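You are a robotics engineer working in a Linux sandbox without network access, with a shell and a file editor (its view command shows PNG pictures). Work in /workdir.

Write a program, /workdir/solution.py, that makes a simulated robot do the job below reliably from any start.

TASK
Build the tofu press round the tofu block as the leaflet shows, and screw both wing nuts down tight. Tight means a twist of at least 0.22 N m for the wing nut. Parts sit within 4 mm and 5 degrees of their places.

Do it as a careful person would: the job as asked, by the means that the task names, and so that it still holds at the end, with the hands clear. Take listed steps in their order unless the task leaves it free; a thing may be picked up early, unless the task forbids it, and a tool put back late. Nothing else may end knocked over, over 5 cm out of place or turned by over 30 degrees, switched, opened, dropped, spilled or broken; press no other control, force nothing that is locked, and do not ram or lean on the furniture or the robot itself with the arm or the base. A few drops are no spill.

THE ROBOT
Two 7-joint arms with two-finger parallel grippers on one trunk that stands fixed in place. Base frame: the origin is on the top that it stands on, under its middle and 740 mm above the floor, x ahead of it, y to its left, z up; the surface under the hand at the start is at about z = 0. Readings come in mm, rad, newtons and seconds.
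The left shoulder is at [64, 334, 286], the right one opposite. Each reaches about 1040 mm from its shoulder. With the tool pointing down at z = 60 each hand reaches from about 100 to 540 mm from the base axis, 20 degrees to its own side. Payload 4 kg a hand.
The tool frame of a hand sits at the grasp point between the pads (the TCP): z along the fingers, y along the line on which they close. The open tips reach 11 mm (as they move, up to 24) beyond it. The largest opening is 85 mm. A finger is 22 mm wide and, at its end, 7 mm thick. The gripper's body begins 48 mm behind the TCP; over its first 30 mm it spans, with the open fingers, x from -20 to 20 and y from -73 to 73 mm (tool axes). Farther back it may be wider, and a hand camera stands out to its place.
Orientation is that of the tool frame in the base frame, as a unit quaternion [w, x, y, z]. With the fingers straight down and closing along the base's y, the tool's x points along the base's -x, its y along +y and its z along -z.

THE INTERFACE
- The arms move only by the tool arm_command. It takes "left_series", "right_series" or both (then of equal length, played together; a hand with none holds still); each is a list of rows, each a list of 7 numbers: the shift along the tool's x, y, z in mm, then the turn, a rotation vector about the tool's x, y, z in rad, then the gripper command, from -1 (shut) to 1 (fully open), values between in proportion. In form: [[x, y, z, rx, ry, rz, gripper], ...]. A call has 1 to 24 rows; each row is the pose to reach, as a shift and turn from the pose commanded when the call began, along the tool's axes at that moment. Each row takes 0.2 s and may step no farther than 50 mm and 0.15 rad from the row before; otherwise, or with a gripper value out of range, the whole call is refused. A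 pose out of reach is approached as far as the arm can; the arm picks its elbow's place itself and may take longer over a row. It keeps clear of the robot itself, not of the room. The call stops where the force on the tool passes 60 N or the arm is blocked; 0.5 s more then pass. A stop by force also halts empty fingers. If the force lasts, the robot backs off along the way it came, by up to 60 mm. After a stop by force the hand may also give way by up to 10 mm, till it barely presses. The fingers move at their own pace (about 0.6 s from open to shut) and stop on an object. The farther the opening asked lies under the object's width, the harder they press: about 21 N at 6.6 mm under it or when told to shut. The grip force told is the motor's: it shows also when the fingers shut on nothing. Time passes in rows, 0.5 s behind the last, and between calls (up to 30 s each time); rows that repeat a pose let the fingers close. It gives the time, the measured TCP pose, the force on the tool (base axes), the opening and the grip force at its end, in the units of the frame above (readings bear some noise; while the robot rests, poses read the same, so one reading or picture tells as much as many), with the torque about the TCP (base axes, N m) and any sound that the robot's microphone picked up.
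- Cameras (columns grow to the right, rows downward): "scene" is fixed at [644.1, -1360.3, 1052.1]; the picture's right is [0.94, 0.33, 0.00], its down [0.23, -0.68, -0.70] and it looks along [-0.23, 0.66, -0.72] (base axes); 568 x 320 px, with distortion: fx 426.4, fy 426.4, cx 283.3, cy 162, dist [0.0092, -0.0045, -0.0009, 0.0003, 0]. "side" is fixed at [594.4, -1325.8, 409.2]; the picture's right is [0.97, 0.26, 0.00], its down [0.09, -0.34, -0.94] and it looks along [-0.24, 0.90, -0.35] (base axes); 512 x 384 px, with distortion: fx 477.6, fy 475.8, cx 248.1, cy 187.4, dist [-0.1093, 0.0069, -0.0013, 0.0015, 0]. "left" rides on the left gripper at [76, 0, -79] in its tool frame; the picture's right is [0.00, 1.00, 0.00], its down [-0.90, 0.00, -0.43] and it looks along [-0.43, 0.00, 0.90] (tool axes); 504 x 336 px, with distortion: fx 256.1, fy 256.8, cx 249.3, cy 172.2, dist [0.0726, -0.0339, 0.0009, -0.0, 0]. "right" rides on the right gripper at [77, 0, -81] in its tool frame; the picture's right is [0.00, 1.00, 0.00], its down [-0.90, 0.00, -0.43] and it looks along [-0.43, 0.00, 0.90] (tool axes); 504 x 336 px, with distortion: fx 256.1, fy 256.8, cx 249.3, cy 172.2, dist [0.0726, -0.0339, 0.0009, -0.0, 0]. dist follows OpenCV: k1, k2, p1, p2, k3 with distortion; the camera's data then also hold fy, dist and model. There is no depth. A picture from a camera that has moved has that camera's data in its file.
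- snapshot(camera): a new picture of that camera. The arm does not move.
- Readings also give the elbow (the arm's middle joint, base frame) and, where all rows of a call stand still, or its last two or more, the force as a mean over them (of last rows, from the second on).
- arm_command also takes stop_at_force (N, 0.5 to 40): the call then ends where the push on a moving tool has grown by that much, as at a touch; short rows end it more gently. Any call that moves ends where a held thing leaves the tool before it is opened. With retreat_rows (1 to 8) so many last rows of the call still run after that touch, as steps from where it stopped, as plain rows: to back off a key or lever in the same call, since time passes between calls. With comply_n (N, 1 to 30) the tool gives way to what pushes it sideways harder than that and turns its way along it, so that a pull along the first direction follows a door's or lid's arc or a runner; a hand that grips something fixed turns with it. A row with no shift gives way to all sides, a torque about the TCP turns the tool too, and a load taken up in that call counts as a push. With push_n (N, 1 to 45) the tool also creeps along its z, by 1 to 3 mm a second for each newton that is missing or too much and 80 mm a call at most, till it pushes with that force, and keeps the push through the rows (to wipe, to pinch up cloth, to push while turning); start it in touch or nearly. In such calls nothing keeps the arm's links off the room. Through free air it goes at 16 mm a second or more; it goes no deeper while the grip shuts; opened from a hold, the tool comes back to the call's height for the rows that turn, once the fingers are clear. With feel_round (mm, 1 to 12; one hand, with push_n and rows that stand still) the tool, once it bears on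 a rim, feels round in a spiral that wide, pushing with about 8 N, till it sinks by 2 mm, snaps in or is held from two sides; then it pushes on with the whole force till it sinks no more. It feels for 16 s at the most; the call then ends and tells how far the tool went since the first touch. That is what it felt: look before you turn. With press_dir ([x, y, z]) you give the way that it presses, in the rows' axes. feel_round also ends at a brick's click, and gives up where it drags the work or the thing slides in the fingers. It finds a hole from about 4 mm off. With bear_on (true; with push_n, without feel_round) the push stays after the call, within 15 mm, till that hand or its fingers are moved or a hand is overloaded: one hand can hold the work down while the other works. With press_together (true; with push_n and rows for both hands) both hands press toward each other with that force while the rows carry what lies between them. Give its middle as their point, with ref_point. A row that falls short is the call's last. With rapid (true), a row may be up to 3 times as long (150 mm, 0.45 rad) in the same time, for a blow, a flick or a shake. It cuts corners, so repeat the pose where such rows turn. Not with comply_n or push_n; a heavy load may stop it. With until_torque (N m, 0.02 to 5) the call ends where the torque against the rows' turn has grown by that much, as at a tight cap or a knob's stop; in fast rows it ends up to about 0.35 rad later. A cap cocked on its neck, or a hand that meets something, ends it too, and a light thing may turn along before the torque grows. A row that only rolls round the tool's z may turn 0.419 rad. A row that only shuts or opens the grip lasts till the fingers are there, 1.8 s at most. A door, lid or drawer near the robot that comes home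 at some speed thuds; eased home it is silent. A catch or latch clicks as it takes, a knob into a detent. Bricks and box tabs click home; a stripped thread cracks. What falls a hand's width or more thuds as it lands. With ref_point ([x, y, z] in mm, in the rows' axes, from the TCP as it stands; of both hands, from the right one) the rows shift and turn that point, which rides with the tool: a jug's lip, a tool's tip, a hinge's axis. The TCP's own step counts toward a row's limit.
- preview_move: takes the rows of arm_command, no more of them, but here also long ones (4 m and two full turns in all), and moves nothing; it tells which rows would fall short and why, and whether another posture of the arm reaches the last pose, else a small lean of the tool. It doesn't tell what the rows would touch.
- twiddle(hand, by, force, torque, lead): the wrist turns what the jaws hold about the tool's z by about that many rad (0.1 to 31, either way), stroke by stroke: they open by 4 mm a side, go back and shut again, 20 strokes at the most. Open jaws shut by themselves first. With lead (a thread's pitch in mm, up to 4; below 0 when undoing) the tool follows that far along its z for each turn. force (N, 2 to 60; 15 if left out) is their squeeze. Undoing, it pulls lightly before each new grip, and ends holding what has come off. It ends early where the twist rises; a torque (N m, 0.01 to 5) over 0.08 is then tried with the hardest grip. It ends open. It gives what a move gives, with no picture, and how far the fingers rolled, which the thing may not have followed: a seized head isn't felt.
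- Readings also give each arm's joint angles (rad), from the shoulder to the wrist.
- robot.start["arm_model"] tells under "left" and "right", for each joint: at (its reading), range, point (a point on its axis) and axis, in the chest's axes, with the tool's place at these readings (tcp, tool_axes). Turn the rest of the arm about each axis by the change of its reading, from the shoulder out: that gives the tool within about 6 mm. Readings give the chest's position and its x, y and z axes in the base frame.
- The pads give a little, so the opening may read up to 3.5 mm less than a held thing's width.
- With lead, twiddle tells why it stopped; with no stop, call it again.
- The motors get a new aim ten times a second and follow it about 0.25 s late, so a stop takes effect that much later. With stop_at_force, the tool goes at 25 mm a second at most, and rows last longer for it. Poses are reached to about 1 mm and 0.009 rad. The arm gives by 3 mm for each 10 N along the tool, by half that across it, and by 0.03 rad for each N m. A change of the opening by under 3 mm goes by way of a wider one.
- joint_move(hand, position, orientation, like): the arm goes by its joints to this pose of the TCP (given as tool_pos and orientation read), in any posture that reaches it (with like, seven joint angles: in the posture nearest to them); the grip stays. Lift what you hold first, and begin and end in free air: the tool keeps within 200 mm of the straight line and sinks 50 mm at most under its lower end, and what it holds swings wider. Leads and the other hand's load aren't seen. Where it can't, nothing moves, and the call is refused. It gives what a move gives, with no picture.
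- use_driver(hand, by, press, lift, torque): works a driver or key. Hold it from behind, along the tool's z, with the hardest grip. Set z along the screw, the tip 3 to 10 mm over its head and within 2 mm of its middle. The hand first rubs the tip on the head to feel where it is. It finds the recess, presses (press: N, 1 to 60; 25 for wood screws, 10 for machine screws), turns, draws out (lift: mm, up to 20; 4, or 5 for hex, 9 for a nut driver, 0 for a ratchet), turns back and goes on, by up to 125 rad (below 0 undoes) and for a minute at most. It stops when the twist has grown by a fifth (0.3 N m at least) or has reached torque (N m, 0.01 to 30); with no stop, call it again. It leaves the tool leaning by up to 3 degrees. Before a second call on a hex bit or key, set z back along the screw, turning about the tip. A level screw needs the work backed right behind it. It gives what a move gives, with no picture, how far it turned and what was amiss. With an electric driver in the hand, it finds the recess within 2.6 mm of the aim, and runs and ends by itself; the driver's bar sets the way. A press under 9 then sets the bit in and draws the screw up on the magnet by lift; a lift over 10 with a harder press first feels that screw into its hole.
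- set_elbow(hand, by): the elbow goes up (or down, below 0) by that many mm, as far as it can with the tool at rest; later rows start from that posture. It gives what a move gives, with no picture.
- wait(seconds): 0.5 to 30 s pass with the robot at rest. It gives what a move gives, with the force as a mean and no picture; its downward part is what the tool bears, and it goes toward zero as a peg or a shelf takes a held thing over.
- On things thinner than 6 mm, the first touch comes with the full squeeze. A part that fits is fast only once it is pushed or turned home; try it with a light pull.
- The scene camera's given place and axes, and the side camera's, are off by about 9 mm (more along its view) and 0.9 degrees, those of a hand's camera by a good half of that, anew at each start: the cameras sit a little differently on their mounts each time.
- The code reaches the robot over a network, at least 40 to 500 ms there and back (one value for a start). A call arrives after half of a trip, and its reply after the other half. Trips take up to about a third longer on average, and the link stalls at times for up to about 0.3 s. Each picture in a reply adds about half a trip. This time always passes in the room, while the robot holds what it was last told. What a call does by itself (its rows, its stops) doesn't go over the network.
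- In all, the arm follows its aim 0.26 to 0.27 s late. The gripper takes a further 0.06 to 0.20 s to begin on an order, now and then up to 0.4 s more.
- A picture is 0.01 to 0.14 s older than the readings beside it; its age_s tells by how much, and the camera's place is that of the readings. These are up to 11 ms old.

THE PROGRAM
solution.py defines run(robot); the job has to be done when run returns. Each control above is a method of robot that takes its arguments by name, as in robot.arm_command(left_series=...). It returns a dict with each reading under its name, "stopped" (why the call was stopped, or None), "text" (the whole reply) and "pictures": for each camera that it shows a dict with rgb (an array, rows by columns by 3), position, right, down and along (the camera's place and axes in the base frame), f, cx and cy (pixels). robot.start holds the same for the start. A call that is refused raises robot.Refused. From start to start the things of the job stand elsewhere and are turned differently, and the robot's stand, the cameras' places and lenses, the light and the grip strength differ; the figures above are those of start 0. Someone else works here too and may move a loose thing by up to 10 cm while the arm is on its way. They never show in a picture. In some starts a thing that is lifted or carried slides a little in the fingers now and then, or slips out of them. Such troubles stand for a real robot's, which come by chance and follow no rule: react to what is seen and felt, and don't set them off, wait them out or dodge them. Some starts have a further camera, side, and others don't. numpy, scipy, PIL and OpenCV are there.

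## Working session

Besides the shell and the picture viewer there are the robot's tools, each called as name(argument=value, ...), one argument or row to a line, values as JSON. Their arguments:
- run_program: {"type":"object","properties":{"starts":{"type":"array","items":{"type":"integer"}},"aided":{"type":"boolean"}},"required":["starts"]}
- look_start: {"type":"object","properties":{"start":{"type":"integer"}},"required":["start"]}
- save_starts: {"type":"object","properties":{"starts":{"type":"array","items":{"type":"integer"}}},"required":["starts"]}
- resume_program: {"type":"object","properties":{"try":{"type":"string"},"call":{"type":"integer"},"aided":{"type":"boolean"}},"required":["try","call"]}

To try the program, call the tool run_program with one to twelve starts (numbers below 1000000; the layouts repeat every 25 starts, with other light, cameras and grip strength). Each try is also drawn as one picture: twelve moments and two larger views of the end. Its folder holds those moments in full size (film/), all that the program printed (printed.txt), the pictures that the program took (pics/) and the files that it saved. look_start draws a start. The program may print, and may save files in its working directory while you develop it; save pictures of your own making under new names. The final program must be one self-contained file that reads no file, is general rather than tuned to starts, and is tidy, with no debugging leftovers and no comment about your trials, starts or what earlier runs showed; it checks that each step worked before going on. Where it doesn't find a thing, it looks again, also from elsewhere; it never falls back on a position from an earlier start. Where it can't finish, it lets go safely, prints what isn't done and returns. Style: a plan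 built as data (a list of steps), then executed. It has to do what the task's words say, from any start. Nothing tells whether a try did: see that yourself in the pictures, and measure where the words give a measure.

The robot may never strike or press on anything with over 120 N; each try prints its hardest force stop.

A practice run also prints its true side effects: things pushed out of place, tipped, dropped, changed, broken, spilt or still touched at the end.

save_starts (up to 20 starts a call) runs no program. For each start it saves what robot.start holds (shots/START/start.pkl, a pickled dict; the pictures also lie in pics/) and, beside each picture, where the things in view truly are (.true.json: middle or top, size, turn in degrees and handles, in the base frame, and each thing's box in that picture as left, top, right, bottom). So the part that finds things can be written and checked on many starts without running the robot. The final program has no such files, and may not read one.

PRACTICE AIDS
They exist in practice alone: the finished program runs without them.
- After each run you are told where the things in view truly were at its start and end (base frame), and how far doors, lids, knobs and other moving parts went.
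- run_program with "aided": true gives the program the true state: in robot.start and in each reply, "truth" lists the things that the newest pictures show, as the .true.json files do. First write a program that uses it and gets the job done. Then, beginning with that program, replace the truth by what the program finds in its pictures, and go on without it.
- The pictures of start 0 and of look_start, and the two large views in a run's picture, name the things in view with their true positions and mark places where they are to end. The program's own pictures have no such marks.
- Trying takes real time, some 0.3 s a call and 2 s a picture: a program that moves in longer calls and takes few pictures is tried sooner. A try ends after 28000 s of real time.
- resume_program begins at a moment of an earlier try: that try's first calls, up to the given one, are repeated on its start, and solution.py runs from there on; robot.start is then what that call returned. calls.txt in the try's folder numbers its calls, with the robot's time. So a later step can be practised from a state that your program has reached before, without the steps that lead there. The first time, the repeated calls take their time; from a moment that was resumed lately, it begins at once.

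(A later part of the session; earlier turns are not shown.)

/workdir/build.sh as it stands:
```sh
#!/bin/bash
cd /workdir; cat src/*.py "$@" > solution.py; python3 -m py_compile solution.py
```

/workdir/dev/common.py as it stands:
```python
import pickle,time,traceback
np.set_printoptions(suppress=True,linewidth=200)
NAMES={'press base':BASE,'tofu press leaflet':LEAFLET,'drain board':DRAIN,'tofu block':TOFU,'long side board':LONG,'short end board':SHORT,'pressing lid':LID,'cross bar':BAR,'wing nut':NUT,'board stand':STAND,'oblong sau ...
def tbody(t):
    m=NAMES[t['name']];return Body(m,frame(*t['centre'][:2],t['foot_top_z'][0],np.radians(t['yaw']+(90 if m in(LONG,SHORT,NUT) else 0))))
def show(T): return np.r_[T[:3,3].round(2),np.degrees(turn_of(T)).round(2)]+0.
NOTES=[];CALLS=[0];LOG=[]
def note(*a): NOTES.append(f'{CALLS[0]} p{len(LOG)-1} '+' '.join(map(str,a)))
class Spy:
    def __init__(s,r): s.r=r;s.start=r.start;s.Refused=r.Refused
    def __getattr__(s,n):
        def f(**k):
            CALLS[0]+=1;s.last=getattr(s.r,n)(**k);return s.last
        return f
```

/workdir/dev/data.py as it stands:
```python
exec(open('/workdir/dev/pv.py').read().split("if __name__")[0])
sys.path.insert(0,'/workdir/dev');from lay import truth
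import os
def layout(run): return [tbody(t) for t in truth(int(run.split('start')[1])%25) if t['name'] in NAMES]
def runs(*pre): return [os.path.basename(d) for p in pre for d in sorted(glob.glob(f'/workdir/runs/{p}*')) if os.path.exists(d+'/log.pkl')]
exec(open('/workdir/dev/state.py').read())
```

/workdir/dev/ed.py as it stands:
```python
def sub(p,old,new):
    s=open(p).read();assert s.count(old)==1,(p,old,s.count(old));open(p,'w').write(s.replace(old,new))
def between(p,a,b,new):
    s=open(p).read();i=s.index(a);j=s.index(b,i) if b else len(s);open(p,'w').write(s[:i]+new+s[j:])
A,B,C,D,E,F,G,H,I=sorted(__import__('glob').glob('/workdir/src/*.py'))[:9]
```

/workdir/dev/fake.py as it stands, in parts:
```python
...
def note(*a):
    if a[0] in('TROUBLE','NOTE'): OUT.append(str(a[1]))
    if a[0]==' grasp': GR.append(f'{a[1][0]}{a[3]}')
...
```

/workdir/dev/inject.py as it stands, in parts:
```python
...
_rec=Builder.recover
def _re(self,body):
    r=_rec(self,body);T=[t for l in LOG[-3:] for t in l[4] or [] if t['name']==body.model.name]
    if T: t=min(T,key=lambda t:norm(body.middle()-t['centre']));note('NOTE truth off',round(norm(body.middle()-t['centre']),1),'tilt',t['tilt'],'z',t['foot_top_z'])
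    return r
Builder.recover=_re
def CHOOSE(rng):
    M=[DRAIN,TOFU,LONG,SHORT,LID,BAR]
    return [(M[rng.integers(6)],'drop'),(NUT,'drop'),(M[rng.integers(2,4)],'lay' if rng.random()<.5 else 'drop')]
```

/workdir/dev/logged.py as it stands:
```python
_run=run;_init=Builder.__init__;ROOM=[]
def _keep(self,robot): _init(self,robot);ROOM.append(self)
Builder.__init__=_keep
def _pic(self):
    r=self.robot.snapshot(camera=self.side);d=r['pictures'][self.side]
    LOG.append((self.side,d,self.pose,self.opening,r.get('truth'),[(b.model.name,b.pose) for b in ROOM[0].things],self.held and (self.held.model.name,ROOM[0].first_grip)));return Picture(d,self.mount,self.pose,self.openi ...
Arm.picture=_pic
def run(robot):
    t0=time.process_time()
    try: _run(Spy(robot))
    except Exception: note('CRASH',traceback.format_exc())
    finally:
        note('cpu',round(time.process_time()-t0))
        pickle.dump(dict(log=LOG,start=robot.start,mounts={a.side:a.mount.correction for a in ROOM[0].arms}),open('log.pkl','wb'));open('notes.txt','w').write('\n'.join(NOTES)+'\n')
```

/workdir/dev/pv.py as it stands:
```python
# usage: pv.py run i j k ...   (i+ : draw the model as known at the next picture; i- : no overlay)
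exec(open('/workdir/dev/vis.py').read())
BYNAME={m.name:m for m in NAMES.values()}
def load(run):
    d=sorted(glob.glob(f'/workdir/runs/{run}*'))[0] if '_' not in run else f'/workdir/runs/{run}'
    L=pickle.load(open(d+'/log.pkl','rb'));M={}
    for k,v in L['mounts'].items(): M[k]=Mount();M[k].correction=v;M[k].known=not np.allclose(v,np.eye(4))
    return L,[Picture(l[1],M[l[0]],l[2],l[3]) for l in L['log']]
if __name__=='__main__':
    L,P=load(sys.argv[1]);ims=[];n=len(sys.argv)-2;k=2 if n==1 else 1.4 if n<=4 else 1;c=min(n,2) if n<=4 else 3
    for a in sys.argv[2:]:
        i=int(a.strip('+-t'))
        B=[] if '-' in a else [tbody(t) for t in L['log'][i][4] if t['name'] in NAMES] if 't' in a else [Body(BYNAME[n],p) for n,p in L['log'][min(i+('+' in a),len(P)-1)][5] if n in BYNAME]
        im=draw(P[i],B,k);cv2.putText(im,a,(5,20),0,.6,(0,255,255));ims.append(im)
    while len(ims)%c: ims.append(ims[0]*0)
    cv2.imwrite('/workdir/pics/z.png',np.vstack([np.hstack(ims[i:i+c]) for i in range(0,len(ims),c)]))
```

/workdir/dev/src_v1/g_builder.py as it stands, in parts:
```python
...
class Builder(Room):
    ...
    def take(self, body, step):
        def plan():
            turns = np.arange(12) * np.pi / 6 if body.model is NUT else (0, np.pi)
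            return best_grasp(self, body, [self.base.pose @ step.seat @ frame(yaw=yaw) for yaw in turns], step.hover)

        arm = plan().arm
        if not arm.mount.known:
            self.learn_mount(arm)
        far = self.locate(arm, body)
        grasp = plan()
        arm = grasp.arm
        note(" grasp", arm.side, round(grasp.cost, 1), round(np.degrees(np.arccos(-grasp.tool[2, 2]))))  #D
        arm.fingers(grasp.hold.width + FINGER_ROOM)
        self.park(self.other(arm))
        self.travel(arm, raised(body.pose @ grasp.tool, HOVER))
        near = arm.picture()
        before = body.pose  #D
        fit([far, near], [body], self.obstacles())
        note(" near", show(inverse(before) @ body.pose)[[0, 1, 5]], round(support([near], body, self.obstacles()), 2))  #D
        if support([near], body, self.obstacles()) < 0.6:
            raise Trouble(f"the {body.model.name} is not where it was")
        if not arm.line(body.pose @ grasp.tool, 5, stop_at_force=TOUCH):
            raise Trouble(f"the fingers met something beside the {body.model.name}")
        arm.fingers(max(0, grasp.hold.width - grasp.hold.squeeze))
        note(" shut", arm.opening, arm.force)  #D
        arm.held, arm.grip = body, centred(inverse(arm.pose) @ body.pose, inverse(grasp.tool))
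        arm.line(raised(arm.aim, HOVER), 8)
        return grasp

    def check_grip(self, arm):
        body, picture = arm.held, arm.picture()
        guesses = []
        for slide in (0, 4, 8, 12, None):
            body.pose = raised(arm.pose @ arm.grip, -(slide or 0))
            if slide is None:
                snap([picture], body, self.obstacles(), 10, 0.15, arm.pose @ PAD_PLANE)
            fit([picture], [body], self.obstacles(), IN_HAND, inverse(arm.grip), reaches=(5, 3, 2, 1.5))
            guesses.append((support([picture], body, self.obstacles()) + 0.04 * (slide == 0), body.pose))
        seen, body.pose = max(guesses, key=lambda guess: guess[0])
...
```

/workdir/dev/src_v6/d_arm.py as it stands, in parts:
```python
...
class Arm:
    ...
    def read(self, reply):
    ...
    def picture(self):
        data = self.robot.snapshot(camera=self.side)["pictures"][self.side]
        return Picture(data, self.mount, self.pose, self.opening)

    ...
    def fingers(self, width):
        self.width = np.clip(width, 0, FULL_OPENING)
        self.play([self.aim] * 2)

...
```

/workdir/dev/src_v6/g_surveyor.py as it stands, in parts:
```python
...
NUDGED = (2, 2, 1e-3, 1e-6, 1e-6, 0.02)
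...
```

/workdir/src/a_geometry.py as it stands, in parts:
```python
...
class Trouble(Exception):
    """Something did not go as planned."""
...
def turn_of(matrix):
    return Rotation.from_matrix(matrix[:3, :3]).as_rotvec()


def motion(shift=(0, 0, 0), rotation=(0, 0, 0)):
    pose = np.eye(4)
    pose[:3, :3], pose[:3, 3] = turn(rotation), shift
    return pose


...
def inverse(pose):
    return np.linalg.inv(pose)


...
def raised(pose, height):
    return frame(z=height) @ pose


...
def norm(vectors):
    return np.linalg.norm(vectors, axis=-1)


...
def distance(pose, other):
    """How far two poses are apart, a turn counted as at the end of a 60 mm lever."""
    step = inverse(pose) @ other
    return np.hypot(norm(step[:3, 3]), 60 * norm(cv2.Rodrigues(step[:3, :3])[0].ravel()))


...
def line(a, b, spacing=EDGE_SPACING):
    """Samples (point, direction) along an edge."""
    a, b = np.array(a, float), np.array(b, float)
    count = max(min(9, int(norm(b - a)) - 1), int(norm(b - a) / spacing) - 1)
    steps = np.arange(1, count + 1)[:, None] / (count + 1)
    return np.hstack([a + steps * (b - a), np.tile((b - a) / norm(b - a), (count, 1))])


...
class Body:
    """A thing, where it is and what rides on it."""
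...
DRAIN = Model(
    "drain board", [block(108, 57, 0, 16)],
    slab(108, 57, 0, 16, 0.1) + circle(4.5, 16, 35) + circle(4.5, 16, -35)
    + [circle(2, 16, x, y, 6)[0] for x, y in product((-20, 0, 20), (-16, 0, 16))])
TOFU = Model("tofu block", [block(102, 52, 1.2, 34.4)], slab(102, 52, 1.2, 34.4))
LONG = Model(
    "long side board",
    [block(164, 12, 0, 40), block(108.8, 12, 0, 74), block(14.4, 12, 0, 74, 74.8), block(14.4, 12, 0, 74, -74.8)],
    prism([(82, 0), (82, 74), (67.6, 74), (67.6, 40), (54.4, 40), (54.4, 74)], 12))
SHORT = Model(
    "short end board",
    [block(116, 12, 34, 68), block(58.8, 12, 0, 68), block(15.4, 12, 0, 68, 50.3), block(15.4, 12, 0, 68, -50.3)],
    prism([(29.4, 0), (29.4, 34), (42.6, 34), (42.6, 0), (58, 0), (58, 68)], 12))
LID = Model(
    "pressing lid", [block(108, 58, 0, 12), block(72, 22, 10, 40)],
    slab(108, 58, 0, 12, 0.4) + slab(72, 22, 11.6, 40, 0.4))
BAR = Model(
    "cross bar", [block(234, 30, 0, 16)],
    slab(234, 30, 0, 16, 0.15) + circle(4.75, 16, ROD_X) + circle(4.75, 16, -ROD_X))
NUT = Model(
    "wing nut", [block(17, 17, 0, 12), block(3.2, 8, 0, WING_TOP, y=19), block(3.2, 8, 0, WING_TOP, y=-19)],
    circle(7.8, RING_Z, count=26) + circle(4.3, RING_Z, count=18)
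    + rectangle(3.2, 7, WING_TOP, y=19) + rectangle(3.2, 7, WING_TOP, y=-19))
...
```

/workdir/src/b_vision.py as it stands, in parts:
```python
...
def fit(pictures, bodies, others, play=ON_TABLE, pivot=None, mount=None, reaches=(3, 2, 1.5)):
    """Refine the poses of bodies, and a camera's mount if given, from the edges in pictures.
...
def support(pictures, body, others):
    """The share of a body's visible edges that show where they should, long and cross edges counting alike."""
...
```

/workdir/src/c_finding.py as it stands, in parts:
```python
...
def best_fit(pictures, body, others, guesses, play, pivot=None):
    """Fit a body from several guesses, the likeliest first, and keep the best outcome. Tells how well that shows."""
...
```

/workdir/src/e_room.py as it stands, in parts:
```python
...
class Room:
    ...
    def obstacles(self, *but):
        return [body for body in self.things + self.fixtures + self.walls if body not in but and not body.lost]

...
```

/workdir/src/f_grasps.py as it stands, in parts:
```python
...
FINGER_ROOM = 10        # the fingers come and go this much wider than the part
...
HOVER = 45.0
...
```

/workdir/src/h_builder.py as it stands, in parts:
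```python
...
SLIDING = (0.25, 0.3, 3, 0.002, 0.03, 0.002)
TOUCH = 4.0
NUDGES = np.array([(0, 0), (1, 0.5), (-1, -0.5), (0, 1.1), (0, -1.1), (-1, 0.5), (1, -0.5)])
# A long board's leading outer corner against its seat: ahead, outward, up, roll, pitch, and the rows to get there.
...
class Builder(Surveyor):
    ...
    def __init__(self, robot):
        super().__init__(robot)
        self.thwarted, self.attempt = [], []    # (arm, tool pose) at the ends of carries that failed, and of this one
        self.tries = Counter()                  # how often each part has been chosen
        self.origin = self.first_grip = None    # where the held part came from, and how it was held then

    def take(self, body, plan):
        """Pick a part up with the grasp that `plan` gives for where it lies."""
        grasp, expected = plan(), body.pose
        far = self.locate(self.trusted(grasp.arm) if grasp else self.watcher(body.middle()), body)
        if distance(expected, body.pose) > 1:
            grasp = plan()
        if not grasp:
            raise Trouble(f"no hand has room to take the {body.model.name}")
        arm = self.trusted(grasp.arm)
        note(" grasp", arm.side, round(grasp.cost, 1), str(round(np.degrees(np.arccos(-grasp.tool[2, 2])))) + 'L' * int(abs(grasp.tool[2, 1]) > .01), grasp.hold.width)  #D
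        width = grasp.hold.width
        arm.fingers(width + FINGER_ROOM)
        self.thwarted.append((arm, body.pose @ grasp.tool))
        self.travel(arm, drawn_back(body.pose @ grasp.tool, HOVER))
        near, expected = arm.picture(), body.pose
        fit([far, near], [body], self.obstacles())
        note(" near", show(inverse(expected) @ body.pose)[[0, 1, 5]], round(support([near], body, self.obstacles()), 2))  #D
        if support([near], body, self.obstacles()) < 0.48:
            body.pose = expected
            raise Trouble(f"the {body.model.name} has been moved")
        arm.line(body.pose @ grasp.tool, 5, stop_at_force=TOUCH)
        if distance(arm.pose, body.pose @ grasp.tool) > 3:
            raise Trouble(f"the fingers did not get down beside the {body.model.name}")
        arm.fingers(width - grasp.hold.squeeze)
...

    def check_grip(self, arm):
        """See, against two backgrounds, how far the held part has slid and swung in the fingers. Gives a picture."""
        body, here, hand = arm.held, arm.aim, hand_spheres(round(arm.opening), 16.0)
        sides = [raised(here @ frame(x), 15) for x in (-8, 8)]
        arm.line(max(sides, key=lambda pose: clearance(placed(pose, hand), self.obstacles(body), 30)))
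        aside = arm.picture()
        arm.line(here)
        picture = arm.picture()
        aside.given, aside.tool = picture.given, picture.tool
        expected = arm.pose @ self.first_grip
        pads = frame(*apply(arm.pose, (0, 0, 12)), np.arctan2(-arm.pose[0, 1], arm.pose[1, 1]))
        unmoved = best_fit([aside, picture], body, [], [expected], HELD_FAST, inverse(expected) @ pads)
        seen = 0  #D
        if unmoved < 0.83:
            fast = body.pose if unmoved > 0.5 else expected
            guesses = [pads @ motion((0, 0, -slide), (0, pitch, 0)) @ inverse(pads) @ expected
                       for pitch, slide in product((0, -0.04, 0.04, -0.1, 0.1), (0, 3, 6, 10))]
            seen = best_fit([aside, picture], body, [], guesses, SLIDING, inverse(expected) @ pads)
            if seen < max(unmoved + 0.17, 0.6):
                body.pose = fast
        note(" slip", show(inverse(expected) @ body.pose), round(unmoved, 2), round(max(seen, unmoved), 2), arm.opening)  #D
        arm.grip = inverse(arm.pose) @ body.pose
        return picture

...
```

```bash
cd /workdir && grep -B3 -A4 "held thing left" runs/028_start500/notes.txt runs/028_start518/notes.txt -h | sed 's/np.float64//g' | cut -c1-190; grep -B3 -A9 "p5[0-9] *slip" runs/028_start500/notes.txt | tail -32 | cut -c1-150; cat dev/mv.py; python3 dev/mv.py 028:505:39 027:402:53 028:505:39- 027:402:53-
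```

```text
370 p66   stroke [ 0.43  0.38  0.61  1.97 -0.28  0.87 -1.05] [-0.3 -1.   0.8] [-0.03  0.03 -0.01]
375 p66   stroke [ 0.44  0.38  0.62  1.97 -0.29  0.88 -1.04] [0.8 2.2 0. ] [0.07 0.   0.05]
380 p66   stroke [ 0.44  0.38  0.61  1.97 -0.29  0.87 -1.04] [0.9 0.6 0.2] [ 0.03 -0.06  0.05]
386 p66   !! stopped in row 2 (right hand): the held thing left the tool; the commanded pose is now the measured one [] [-0.7 -0.3  0.5]
394 p66   twists [(0.32), (-0.01), (0.02), (-0.04), (-0.01), (0.01), (0.12), (0.33), (0.4), (0.41)] [ 0.2 -1.2 -0.2] 24.3
394 p66  tight after 12 [ 0.09 -0.05  0.41]
398 p67   follow press base [ 0.1  -0.35 -0.04] 0.83
398 p67  set [-0.2  -0.59  1.52] 0.96
--
492 p79   stroke [ 1.    0.25  0.55  2.14 -0.18  0.79 -1.13] [ 0.7 -0.2  0.2] [-0.02 -0.01  0.  ]
497 p79   stroke [ 1.02  0.25  0.57  2.14 -0.19  0.79 -1.12] [0.3 0.1 1.1] [ 0.   -0.05  0.03]
502 p79   stroke [ 0.99  0.25  0.54  2.14 -0.18  0.79 -1.13] [-0.5  2.2  0. ] [ 0.03 -0.03  0.05]
508 p79   !! stopped in row 2 (right hand): the held thing left the tool; the commanded pose is now the measured one [] [-0.8 -0.6 -1. ]
517 p79   twists [(0.31), (0.0), (-0.01), (0.02), (0.02), (0.07), (0.26), (0.37), (0.37), (0.44), (0.43)] [-1.1 -1.3  2.4] 24.9
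517 p79  tight after 12 [-0.04  0.    0.43]
521 p80   follow press base [-0.5   0.05 -0.11] 0.83
521 p80  set [-0.39  0.05  1.64] 0.98
218 p48  grasp left 3.2 15 22
223 p49  near [ 0.16 -0.04  0.07] 0.83
225 p49  shut 22.0 [-0.2  0.1  0.7]
234 p52  slip [-0.22  0.2   0.22  0.01  0.1  -0.03] 0.77 0.91 22.0
234 p52   follow press base [ 0.13  0.43 -0.15] 0.86
239 p52   peck [-1.06  0.32  0.03  0.04  0.17  0.07] [-0.1 -0.2  4.1] 
244 p53   follow press base [-0.07 -0.54  0.12] 0.95
244 p53  set [-0.66  0.26  0.1 ] 0.98
244 p53 slide the cross bar over the rods
247 p54   recognise cross bar [-0.13 -0.46  0.    0.    0.    0.02] [(0.95, 1.0), (0.78, 0.51), (0.73, 0.39)]
247 p54  grasp left 1.8 22 30
252 p55  near [0.11 0.12 0.  ] 0.71
254 p55  shut 30.0 [-0.6  0.1  0.5]
263 p58  slip [0.01 0.18 0.32 0.01 0.02 0.1 ] 0.94 0.94 30.0
263 p58   follow press base [0.11 0.36 0.  ] 0.92
267 p58   peck [ 0.38 -0.59 27.57  0.07 -0.39 -0.15] [ 0.4 -0.4 -0.3] the force 
270 p58   peck [ 2.37  1.26 28.44  0.09 -0.13 -0.14] [ 0.2  0.3 -0.4] the force 
273 p58   peck [-1.6  -1.34 28.05  0.13 -0.24 -0.14] [0.1 0.1 0.8] the force 
276 p58   peck [-0.17  2.12 27.81  0.1   0.14 -0.1 ] [ 0.2 -0.4  0.9] the force 
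279 p58   peck [ 0.87 -1.97 28.55  0.13 -0.24 -0.14] [0.3 0.5 0.5] the force 
283 p58   peck [-0.31  0.2   0.47 -0.03 -0.43 -0.17] [0.1 0.1 3.3] 
288 p59   follow press base [-0.27 -0.29  0.01] 0.9
288 p59  set [ 0.57  0.08 -0.24] 0.94
# mv.py run:pic[+-] ... : overlays from several runs -> pics/z.png
exec(open('/workdir/dev/data.py').read())
ims=[]
for a in sys.argv[1:]:
    r,s,p=a.split(':');L,P=load(f'{r}_start{s}');i=int(p.rstrip('+-'))%len(P)
    B=[] if p[-1]=='-' else [Body(BYNAME[n],q) for n,q in L['log'][min(i+('+' in p),len(P)-1)][5]]
    im=draw(P[i],B,1);cv2.putText(im,f'{s}:{i}',(5,20),0,.6,(0,255,255));ims.append(im)
c=min(3,len(ims))
while len(ims)%c: ims.append(ims[0]*0)
cv2.imwrite('/workdir/pics/z.png',np.vstack([np.hstack(ims[i:i+c]) for i in range(0,len(ims),c)]))
```

View /workdir/pics/z.png

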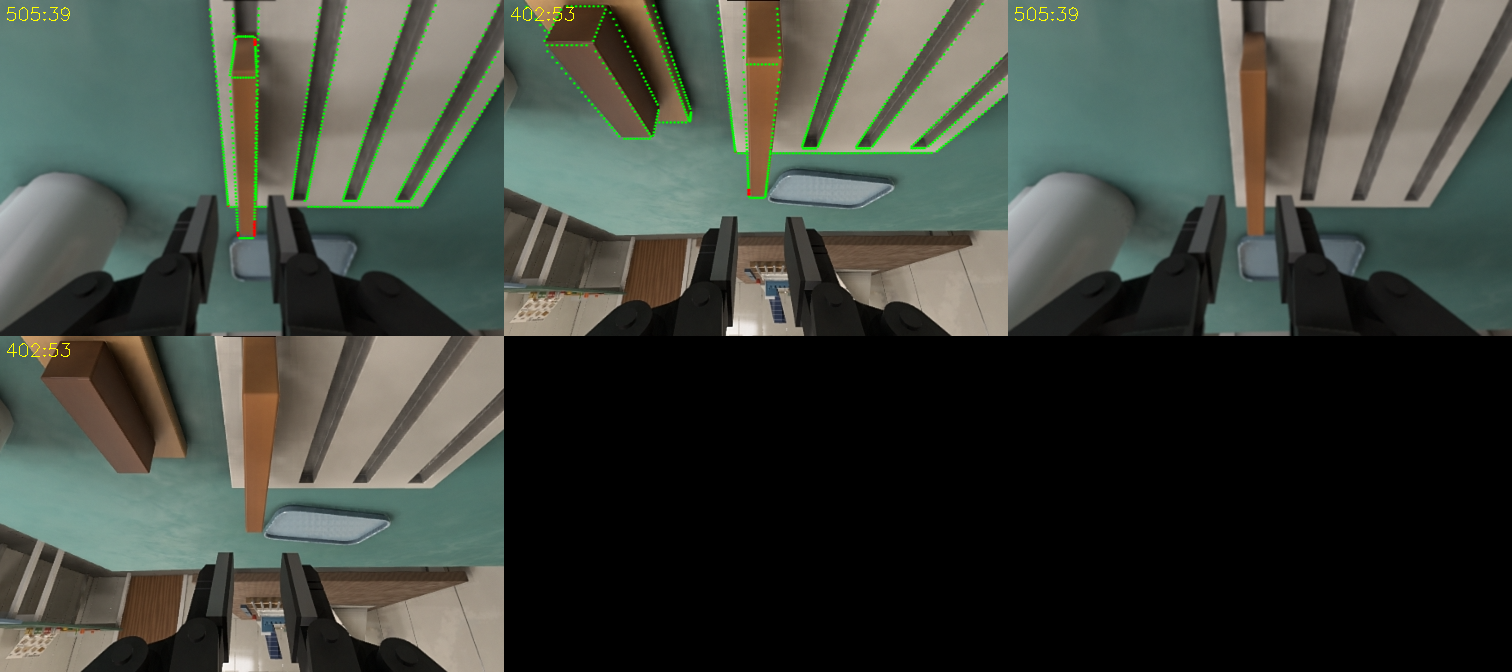

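```bash
cd /workdir && cat > dev/t15.py <<'EOF'
# "still there" check: near picture and picture after shutting; true pose versus shifted along the free direction
exec(open('/workdir/dev/data.py').read())
def there(p,m,pose,o):
    g=Body(m,pose);fit([p],[g],o,NUDGED);return support([p],g,o)
def one(r):
    L,P=load(r);out=[]
    for i in range(1,len(P)):
        l,k=L['log'][i],L['log'][i-1]
        if len(l)>6 and l[6] and not k[6]:
            m=BYNAME[l[6][0]];pose=l[2]@l[6][1];B=[Body(BYNAME[n],q) for n,q in l[5]]
            me=min((b for b in B if b.model is m),key=lambda b:distance(b.pose,pose));o=[b for b in B if b is not me]
            x=np.cross(l[2][:3,1],(0,0,1));x/=norm(x)
            out.append((m.name,r,i,[[there(P[j],m,motion(x*d)@q,o) for d in(0,8,-8,25,-25,60,-60)] for j,q in((i-1,me.pose),(i,pose))]))
    return out
from multiprocessing import Pool;cv2.setNumThreads(1)
R=sum(Pool(2).map(one,runs(*sys.argv[1:])),[]);np.set_printoptions(precision=2)
for n in sorted({r[0] for r in R}):
    S=[r for r in R if r[0]==n];v=np.array([r[3] for r in S])
    for j,w in enumerate(('near','shut')): k=v[:,j,0].argmin();print(n[:9].ljust(9),w,len(S),'true',np.percentile(v[:,j,0],(0,5,50)),'shifted',np.percentile(v[:,j,1:],(50,90,100)),S[k][1],S[k][2]-1+j)
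EOF
time OMP_NUM_THREADS=1 python3 dev/t15.py 026 027 028
```

```text
cross bar near 32 true [0.92 0.92 1.  ] shifted [0.55 0.65 1.  ] 026_start320 124
cross bar shut 32 true [0.75 0.84 0.97] shifted [0.6  0.99 1.  ] 028_start501 58
drain boa near 37 true [0.89 0.89 1.  ] shifted [0.29 0.4  0.56] 026_start307 18
drain boa shut 37 true [0.72 0.88 0.96] shifted [0.26 0.37 0.47] 026_start307 19
long side near 87 true [0.79 0.86 0.94] shifted [0.45 0.55 0.93] 027_start402 41
long side shut 87 true [0.68 0.74 0.86] shifted [0.44 0.58 0.88] 026_start317 49
pressing  near 32 true [0.77 0.82 0.93] shifted [0.38 0.53 0.74] 027_start422 57
pressing  shut 32 true [0.8  0.85 0.93] shifted [0.34 0.48 0.75] 027_start412 54
short end near 75 true [0.72 0.82 0.92] shifted [0.42 0.57 0.97] 026_start305 100
short end shut 75 true [0.59 0.74 0.9 ] shifted [0.41 0.69 0.94] 026_start311 46
tofu bloc near 38 true [0.85 0.88 0.96] shifted [0.36 0.6  0.72] 027_start409 25
tofu bloc shut 38 true [0.37 0.58 0.79] shifted [0.36 0.6  0.75] 028_start518 25
wing nut  near 67 true [0.71 0.82 0.95] shifted [0.1  0.44 0.63] 026_start305 143
wing nut  shut 67 true [0.47 0.8  0.94] shifted [0.15 0.49 0.7 ] 027_start412 83
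real	1m8.768s
user	1m57.428s
sys	0m3.840s
```

```bash
cd /workdir && sed -i 's/fit(\[p\],\[g\],o,NUDGED)/fit([p],[g],o,(1,1,1,.015,.015,.015),reaches=(4,3,2,1.5))/' dev/t15.py; OMP_NUM_THREADS=1 python3 dev/t15.py 026 027 028;  python3 dev/mv.py 028:518:25 028:518:16 027:412:83
```

```text
cross bar near 32 true [0.89 0.96 1.  ] shifted [0.55 0.66 1.  ] 027_start403 75
cross bar shut 32 true [0.85 0.87 0.97] shifted [0.6 1.  1. ] 027_start413 52
drain boa near 37 true [0.9  0.92 1.  ] shifted [0.29 0.4  0.56] 027_start413 9
drain boa shut 37 true [0.81 0.92 0.99] shifted [0.28 0.38 0.5 ] 026_start307 19
long side near 87 true [0.82 0.9  0.94] shifted [0.49 0.58 0.87] 026_start316 21
long side shut 87 true [0.76 0.8  0.91] shifted [0.47 0.63 0.92] 028_start518 31
pressing  near 32 true [0.81 0.81 0.94] shifted [0.39 0.55 0.75] 027_start410 54
pressing  shut 32 true [0.77 0.85 0.94] shifted [0.36 0.5  0.73] 027_start417 50
short end near 75 true [0.85 0.86 0.94] shifted [0.44 0.61 0.98] 026_start314 44
short end shut 75 true [0.78 0.83 0.92] shifted [0.46 0.71 0.96] 026_start311 46
tofu bloc near 38 true [0.87 0.9  0.97] shifted [0.36 0.6  0.71] 027_start409 25
tofu bloc shut 38 true [0.62 0.74 0.84] shifted [0.38 0.65 0.79] 026_start309 25
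wing nut  near 67 true [0.71 0.82 0.94] shifted [0.11 0.44 0.63] 026_start305 143
wing nut  shut 67 true [0.42 0.81 0.94] shifted [0.15 0.51 0.98] 027_start412 83
```

View /workdir/pics/z.png

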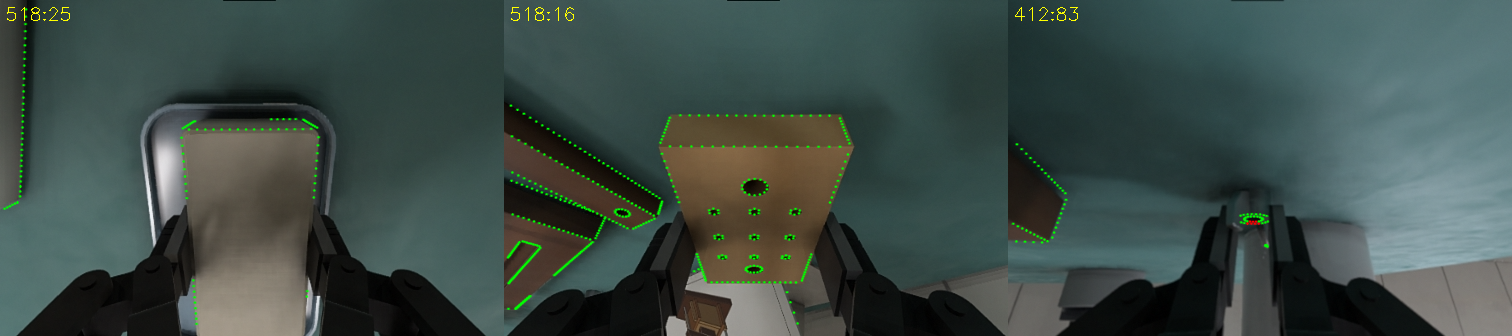

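```bash
cd /workdir && grep -h -B1 -A4 "slipped out" runs/027_*/notes.txt runs/023_*/notes.txt | grep -v "follow\|recognise" | cut -c1-150 | head -60
```

```text
124 p28   !! stopped in row 6 (right hand): the held thing left the tool; the commanded pose is now the measured one [] [ 0.4  0.  -0.2]
124 p28 TROUBLE the long side board slipped out of the fingers
125 p28 stand the near long board in its groove
132 p31 NOTE fallen long side board [ 487.12 -339.48    5.72] 1 1.89 0.9
138 p34 NOTE fallen long side board [ 486.86 -339.82    5.58] 1 1.75 0.92
--
210 p49   !! stopped in row 6 (right hand): the held thing left the tool; the commanded pose is now the measured one [] [-0.5 -0.2  0. ]
210 p49 TROUBLE the short end board slipped out of the fingers
211 p49 slot the second short board over them
219 p52 NOTE fallen short end board [ 421.13 -410.08    5.64] 0 1.63 0.88
225 p55 NOTE fallen short end board [ 421.07 -410.31    5.63] 0 1.79 0.94
--
211 p45  shut 22.0 [ 0.  -0.7  0.4]
213 p46 TROUBLE the pressing lid slipped out of the fingers
214 p46   !! stopped in row 2 (right hand): the held thing left the tool; the commanded pose is now the measured one [] [-0.2 -0.2  0.8]
214 p46 lay the lid on the tofu
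222 p49 NOTE fallen pressing lid [ 342.56 -491.93    0.04] 0 2.19 0.89
228 p52 NOTE fallen pressing lid [ 342.54 -491.9    -0.3 ] 0 2.1 0.9
--
123 p28   !! stopped in row 6 (right hand): the held thing left the tool; the commanded pose is now the measured one [] [0.7 0.3 0.1]
123 p28 TROUBLE the long side board slipped out of the fingers
124 p28 stand the near long board in its groove
131 p31 NOTE fallen long side board [ 545.89 -289.5     5.6 ] 1 1.75 0.91
137 p34 NOTE fallen long side board [ 545.77 -289.48    5.62] 1 1.74 0.9
--
432 p79   !! stopped (left hand): the held thing left the tool; the commanded pose is now the measured one [] [ 2.8 -0.4 -0.6]
432 p79 TROUBLE the wing nut slipped out of the fingers
433 p79 put the second wing nut on its rod
445 p82 NOTE fallen wing nut [ 133.77 -187.02   -0.6 ] 2 2.04 0.86
457 p85 NOTE fallen wing nut [ 133.51 -186.76   -0.55] 1 2.1 0.9
--
64 p16   !! stopped in row 6 (right hand): the held thing left the tool; the commanded pose is now the measured one [] [-1.   0.1  0.2]
64 p16 TROUBLE the tofu block slipped out of the fingers
65 p16 lay the tofu on the drain board
73 p19 NOTE fallen tofu block [ 584.07 -535.3     3.13] 0 2.4 0.87
79 p22 NOTE fallen tofu block [ 584.05 -535.31    3.53] 0 2.4 0.89
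--
293 p72   !! stopped (right hand): the held thing left the tool; the commanded pose is now the measured one [] [ 1.   0.2 -1. ]
293 p72 TROUBLE the short end board slipped out of the fingers
293 p72 slot the second short board over them
--
193 p41   !! stopped in row 6 (right hand): the held thing left the tool; the commanded pose is now the measured one [] [-0.5 -0.7  0.4]
193 p41 TROUBLE the short end board slipped out of the fingers
193 p41 slot the first short board over them
```

```bash
cd /workdir && cat > /tmp/e.py <<'EOF'
import sys;sys.path.insert(0,'/workdir/dev')
from ed import *
sub(H,'''TOUCH = 4.0
''','''GRIPPED = (1, 1, 1, 0.015, 0.015, 0.015)
TOUCH = 4.0
''')
sub(H,'''        self.origin = self.first_grip = None ''','''        self.doubts = Counter()                 # how often each part has not shown under the hand
        self.origin = self.first_grip = None ''')
sub(H,'''    def take(self, body, plan):
''','''    def shows(self, picture, body, *poses):
        """Whether a picture shows a part at one of some poses; one that has been hard to see need show less clearly."""
        seen = best_fit([picture], Body(body.model, body.pose), self.obstacles(body), poses, GRIPPED)
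        note(" near", round(seen, 2))  #D
        missed = bool(seen < 0.68 - 0.12 * self.doubts[body])
        self.doubts[body] += missed
        return not missed

    def take(self, body, plan):
''')
between(H,'''        near, expected = arm.picture(), body.pose
''','''    def check_grip''','''        near = arm.picture()
        if not self.shows(near, body, body.pose):
            raise Trouble(f"the {body.model.name} does not show under the hand")
        fit([far, near], [body], self.obstacles())
        arm.line(body.pose @ grasp.tool, 5, stop_at_force=TOUCH)
        if distance(arm.pose, body.pose @ grasp.tool) > 3:
            raise Trouble(f"the fingers did not get down beside the {body.model.name}")
        arm.fingers(width - grasp.hold.squeeze)
        note(" shut", arm.opening, arm.force)  #D
        miss = inverse(arm.pose) @ body.pose @ grasp.tool
        grip = motion(miss[:3, 3] * (1, 0, 1), turn_of(miss) * (0, 1, 0)) @ inverse(grasp.carried)
        felt = (width + arm.width) / 2 < arm.opening < width + 3 + 0.4 * distance(grasp.tool, grasp.carried)
        if not (felt and self.shows(arm.picture(), body, arm.pose @ grip, body.pose)):
            arm.fingers(width + FINGER_ROOM)
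            raise Trouble(f"the fingers did not close properly on the {body.model.name}")
        self.attempt = [self.thwarted.pop(), (arm, grasp.goal @ grasp.carried)]
        self.stand.load = [board for board in self.stand.load if board is not body]
        self.origin, self.first_grip = body.pose, grip
        arm.held, arm.grip, arm.clasp = body, grip, arm.opening
        arm.line(raised(arm.aim, HOVER), 8)
        return grasp

''')
sub('/workdir/dev/inject.py','''def _re(self,body):
    r=_rec(self,body);''','''def _re(self,body,seat):
    r=_rec(self,body,seat);''')
between('/workdir/dev/inject.py','def CHOOSE',None,'''def CHOOSE(rng):
    M=[DRAIN,TOFU,LONG,LONG,SHORT,SHORT,LID,BAR]
    return [(M[rng.integers(8)],'drop'),(NUT,'drop' if rng.random()<.6 else 'lay')]
''')
EOF
python3 /tmp/e.py; ./build.sh dev/common.py dev/logged.py; grep -n "shows\|support\|best_fit" dev/fake.py | head; sed -i 's/^def run_one/def run_one/' dev/fake.py; OMP_NUM_THREADS=1 python3 dev/fake.py 0 2 | tail -8 | cut -c1-200
```

```text
50:    G=globals();G.update(calibrate=lambda P,*a:setattr(P[0].mount,'known',True),support=lambda*a:1,fit=lambda*a,**k:1,snap=lambda*a,**k:1,print=lambda*a:0)
0 ok r0 r7 r0 r0 r15 r15 l15 l22 r7 l0 11s 
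1 ok r7 r7 r0 r0 r15 r15 l0 l22 r7 l0 11s 
```

```bash
cd /workdir && python3 - <<'EOF'
import sys;sys.path.insert(0,'/workdir/dev')
from ed import *
between('/workdir/dev/inject.py','def CHOOSE',None,'''def CHOOSE(rng):
    M=[DRAIN,TOFU,LONG,LONG,SHORT,SHORT,LID,LID,BAR]
    return [(M[rng.integers(9)],'lay'),(NUT,'lay')]
''')
EOF
./build.sh dev/common.py dev/logged.py dev/inject.py
```

```text
(no output)
```

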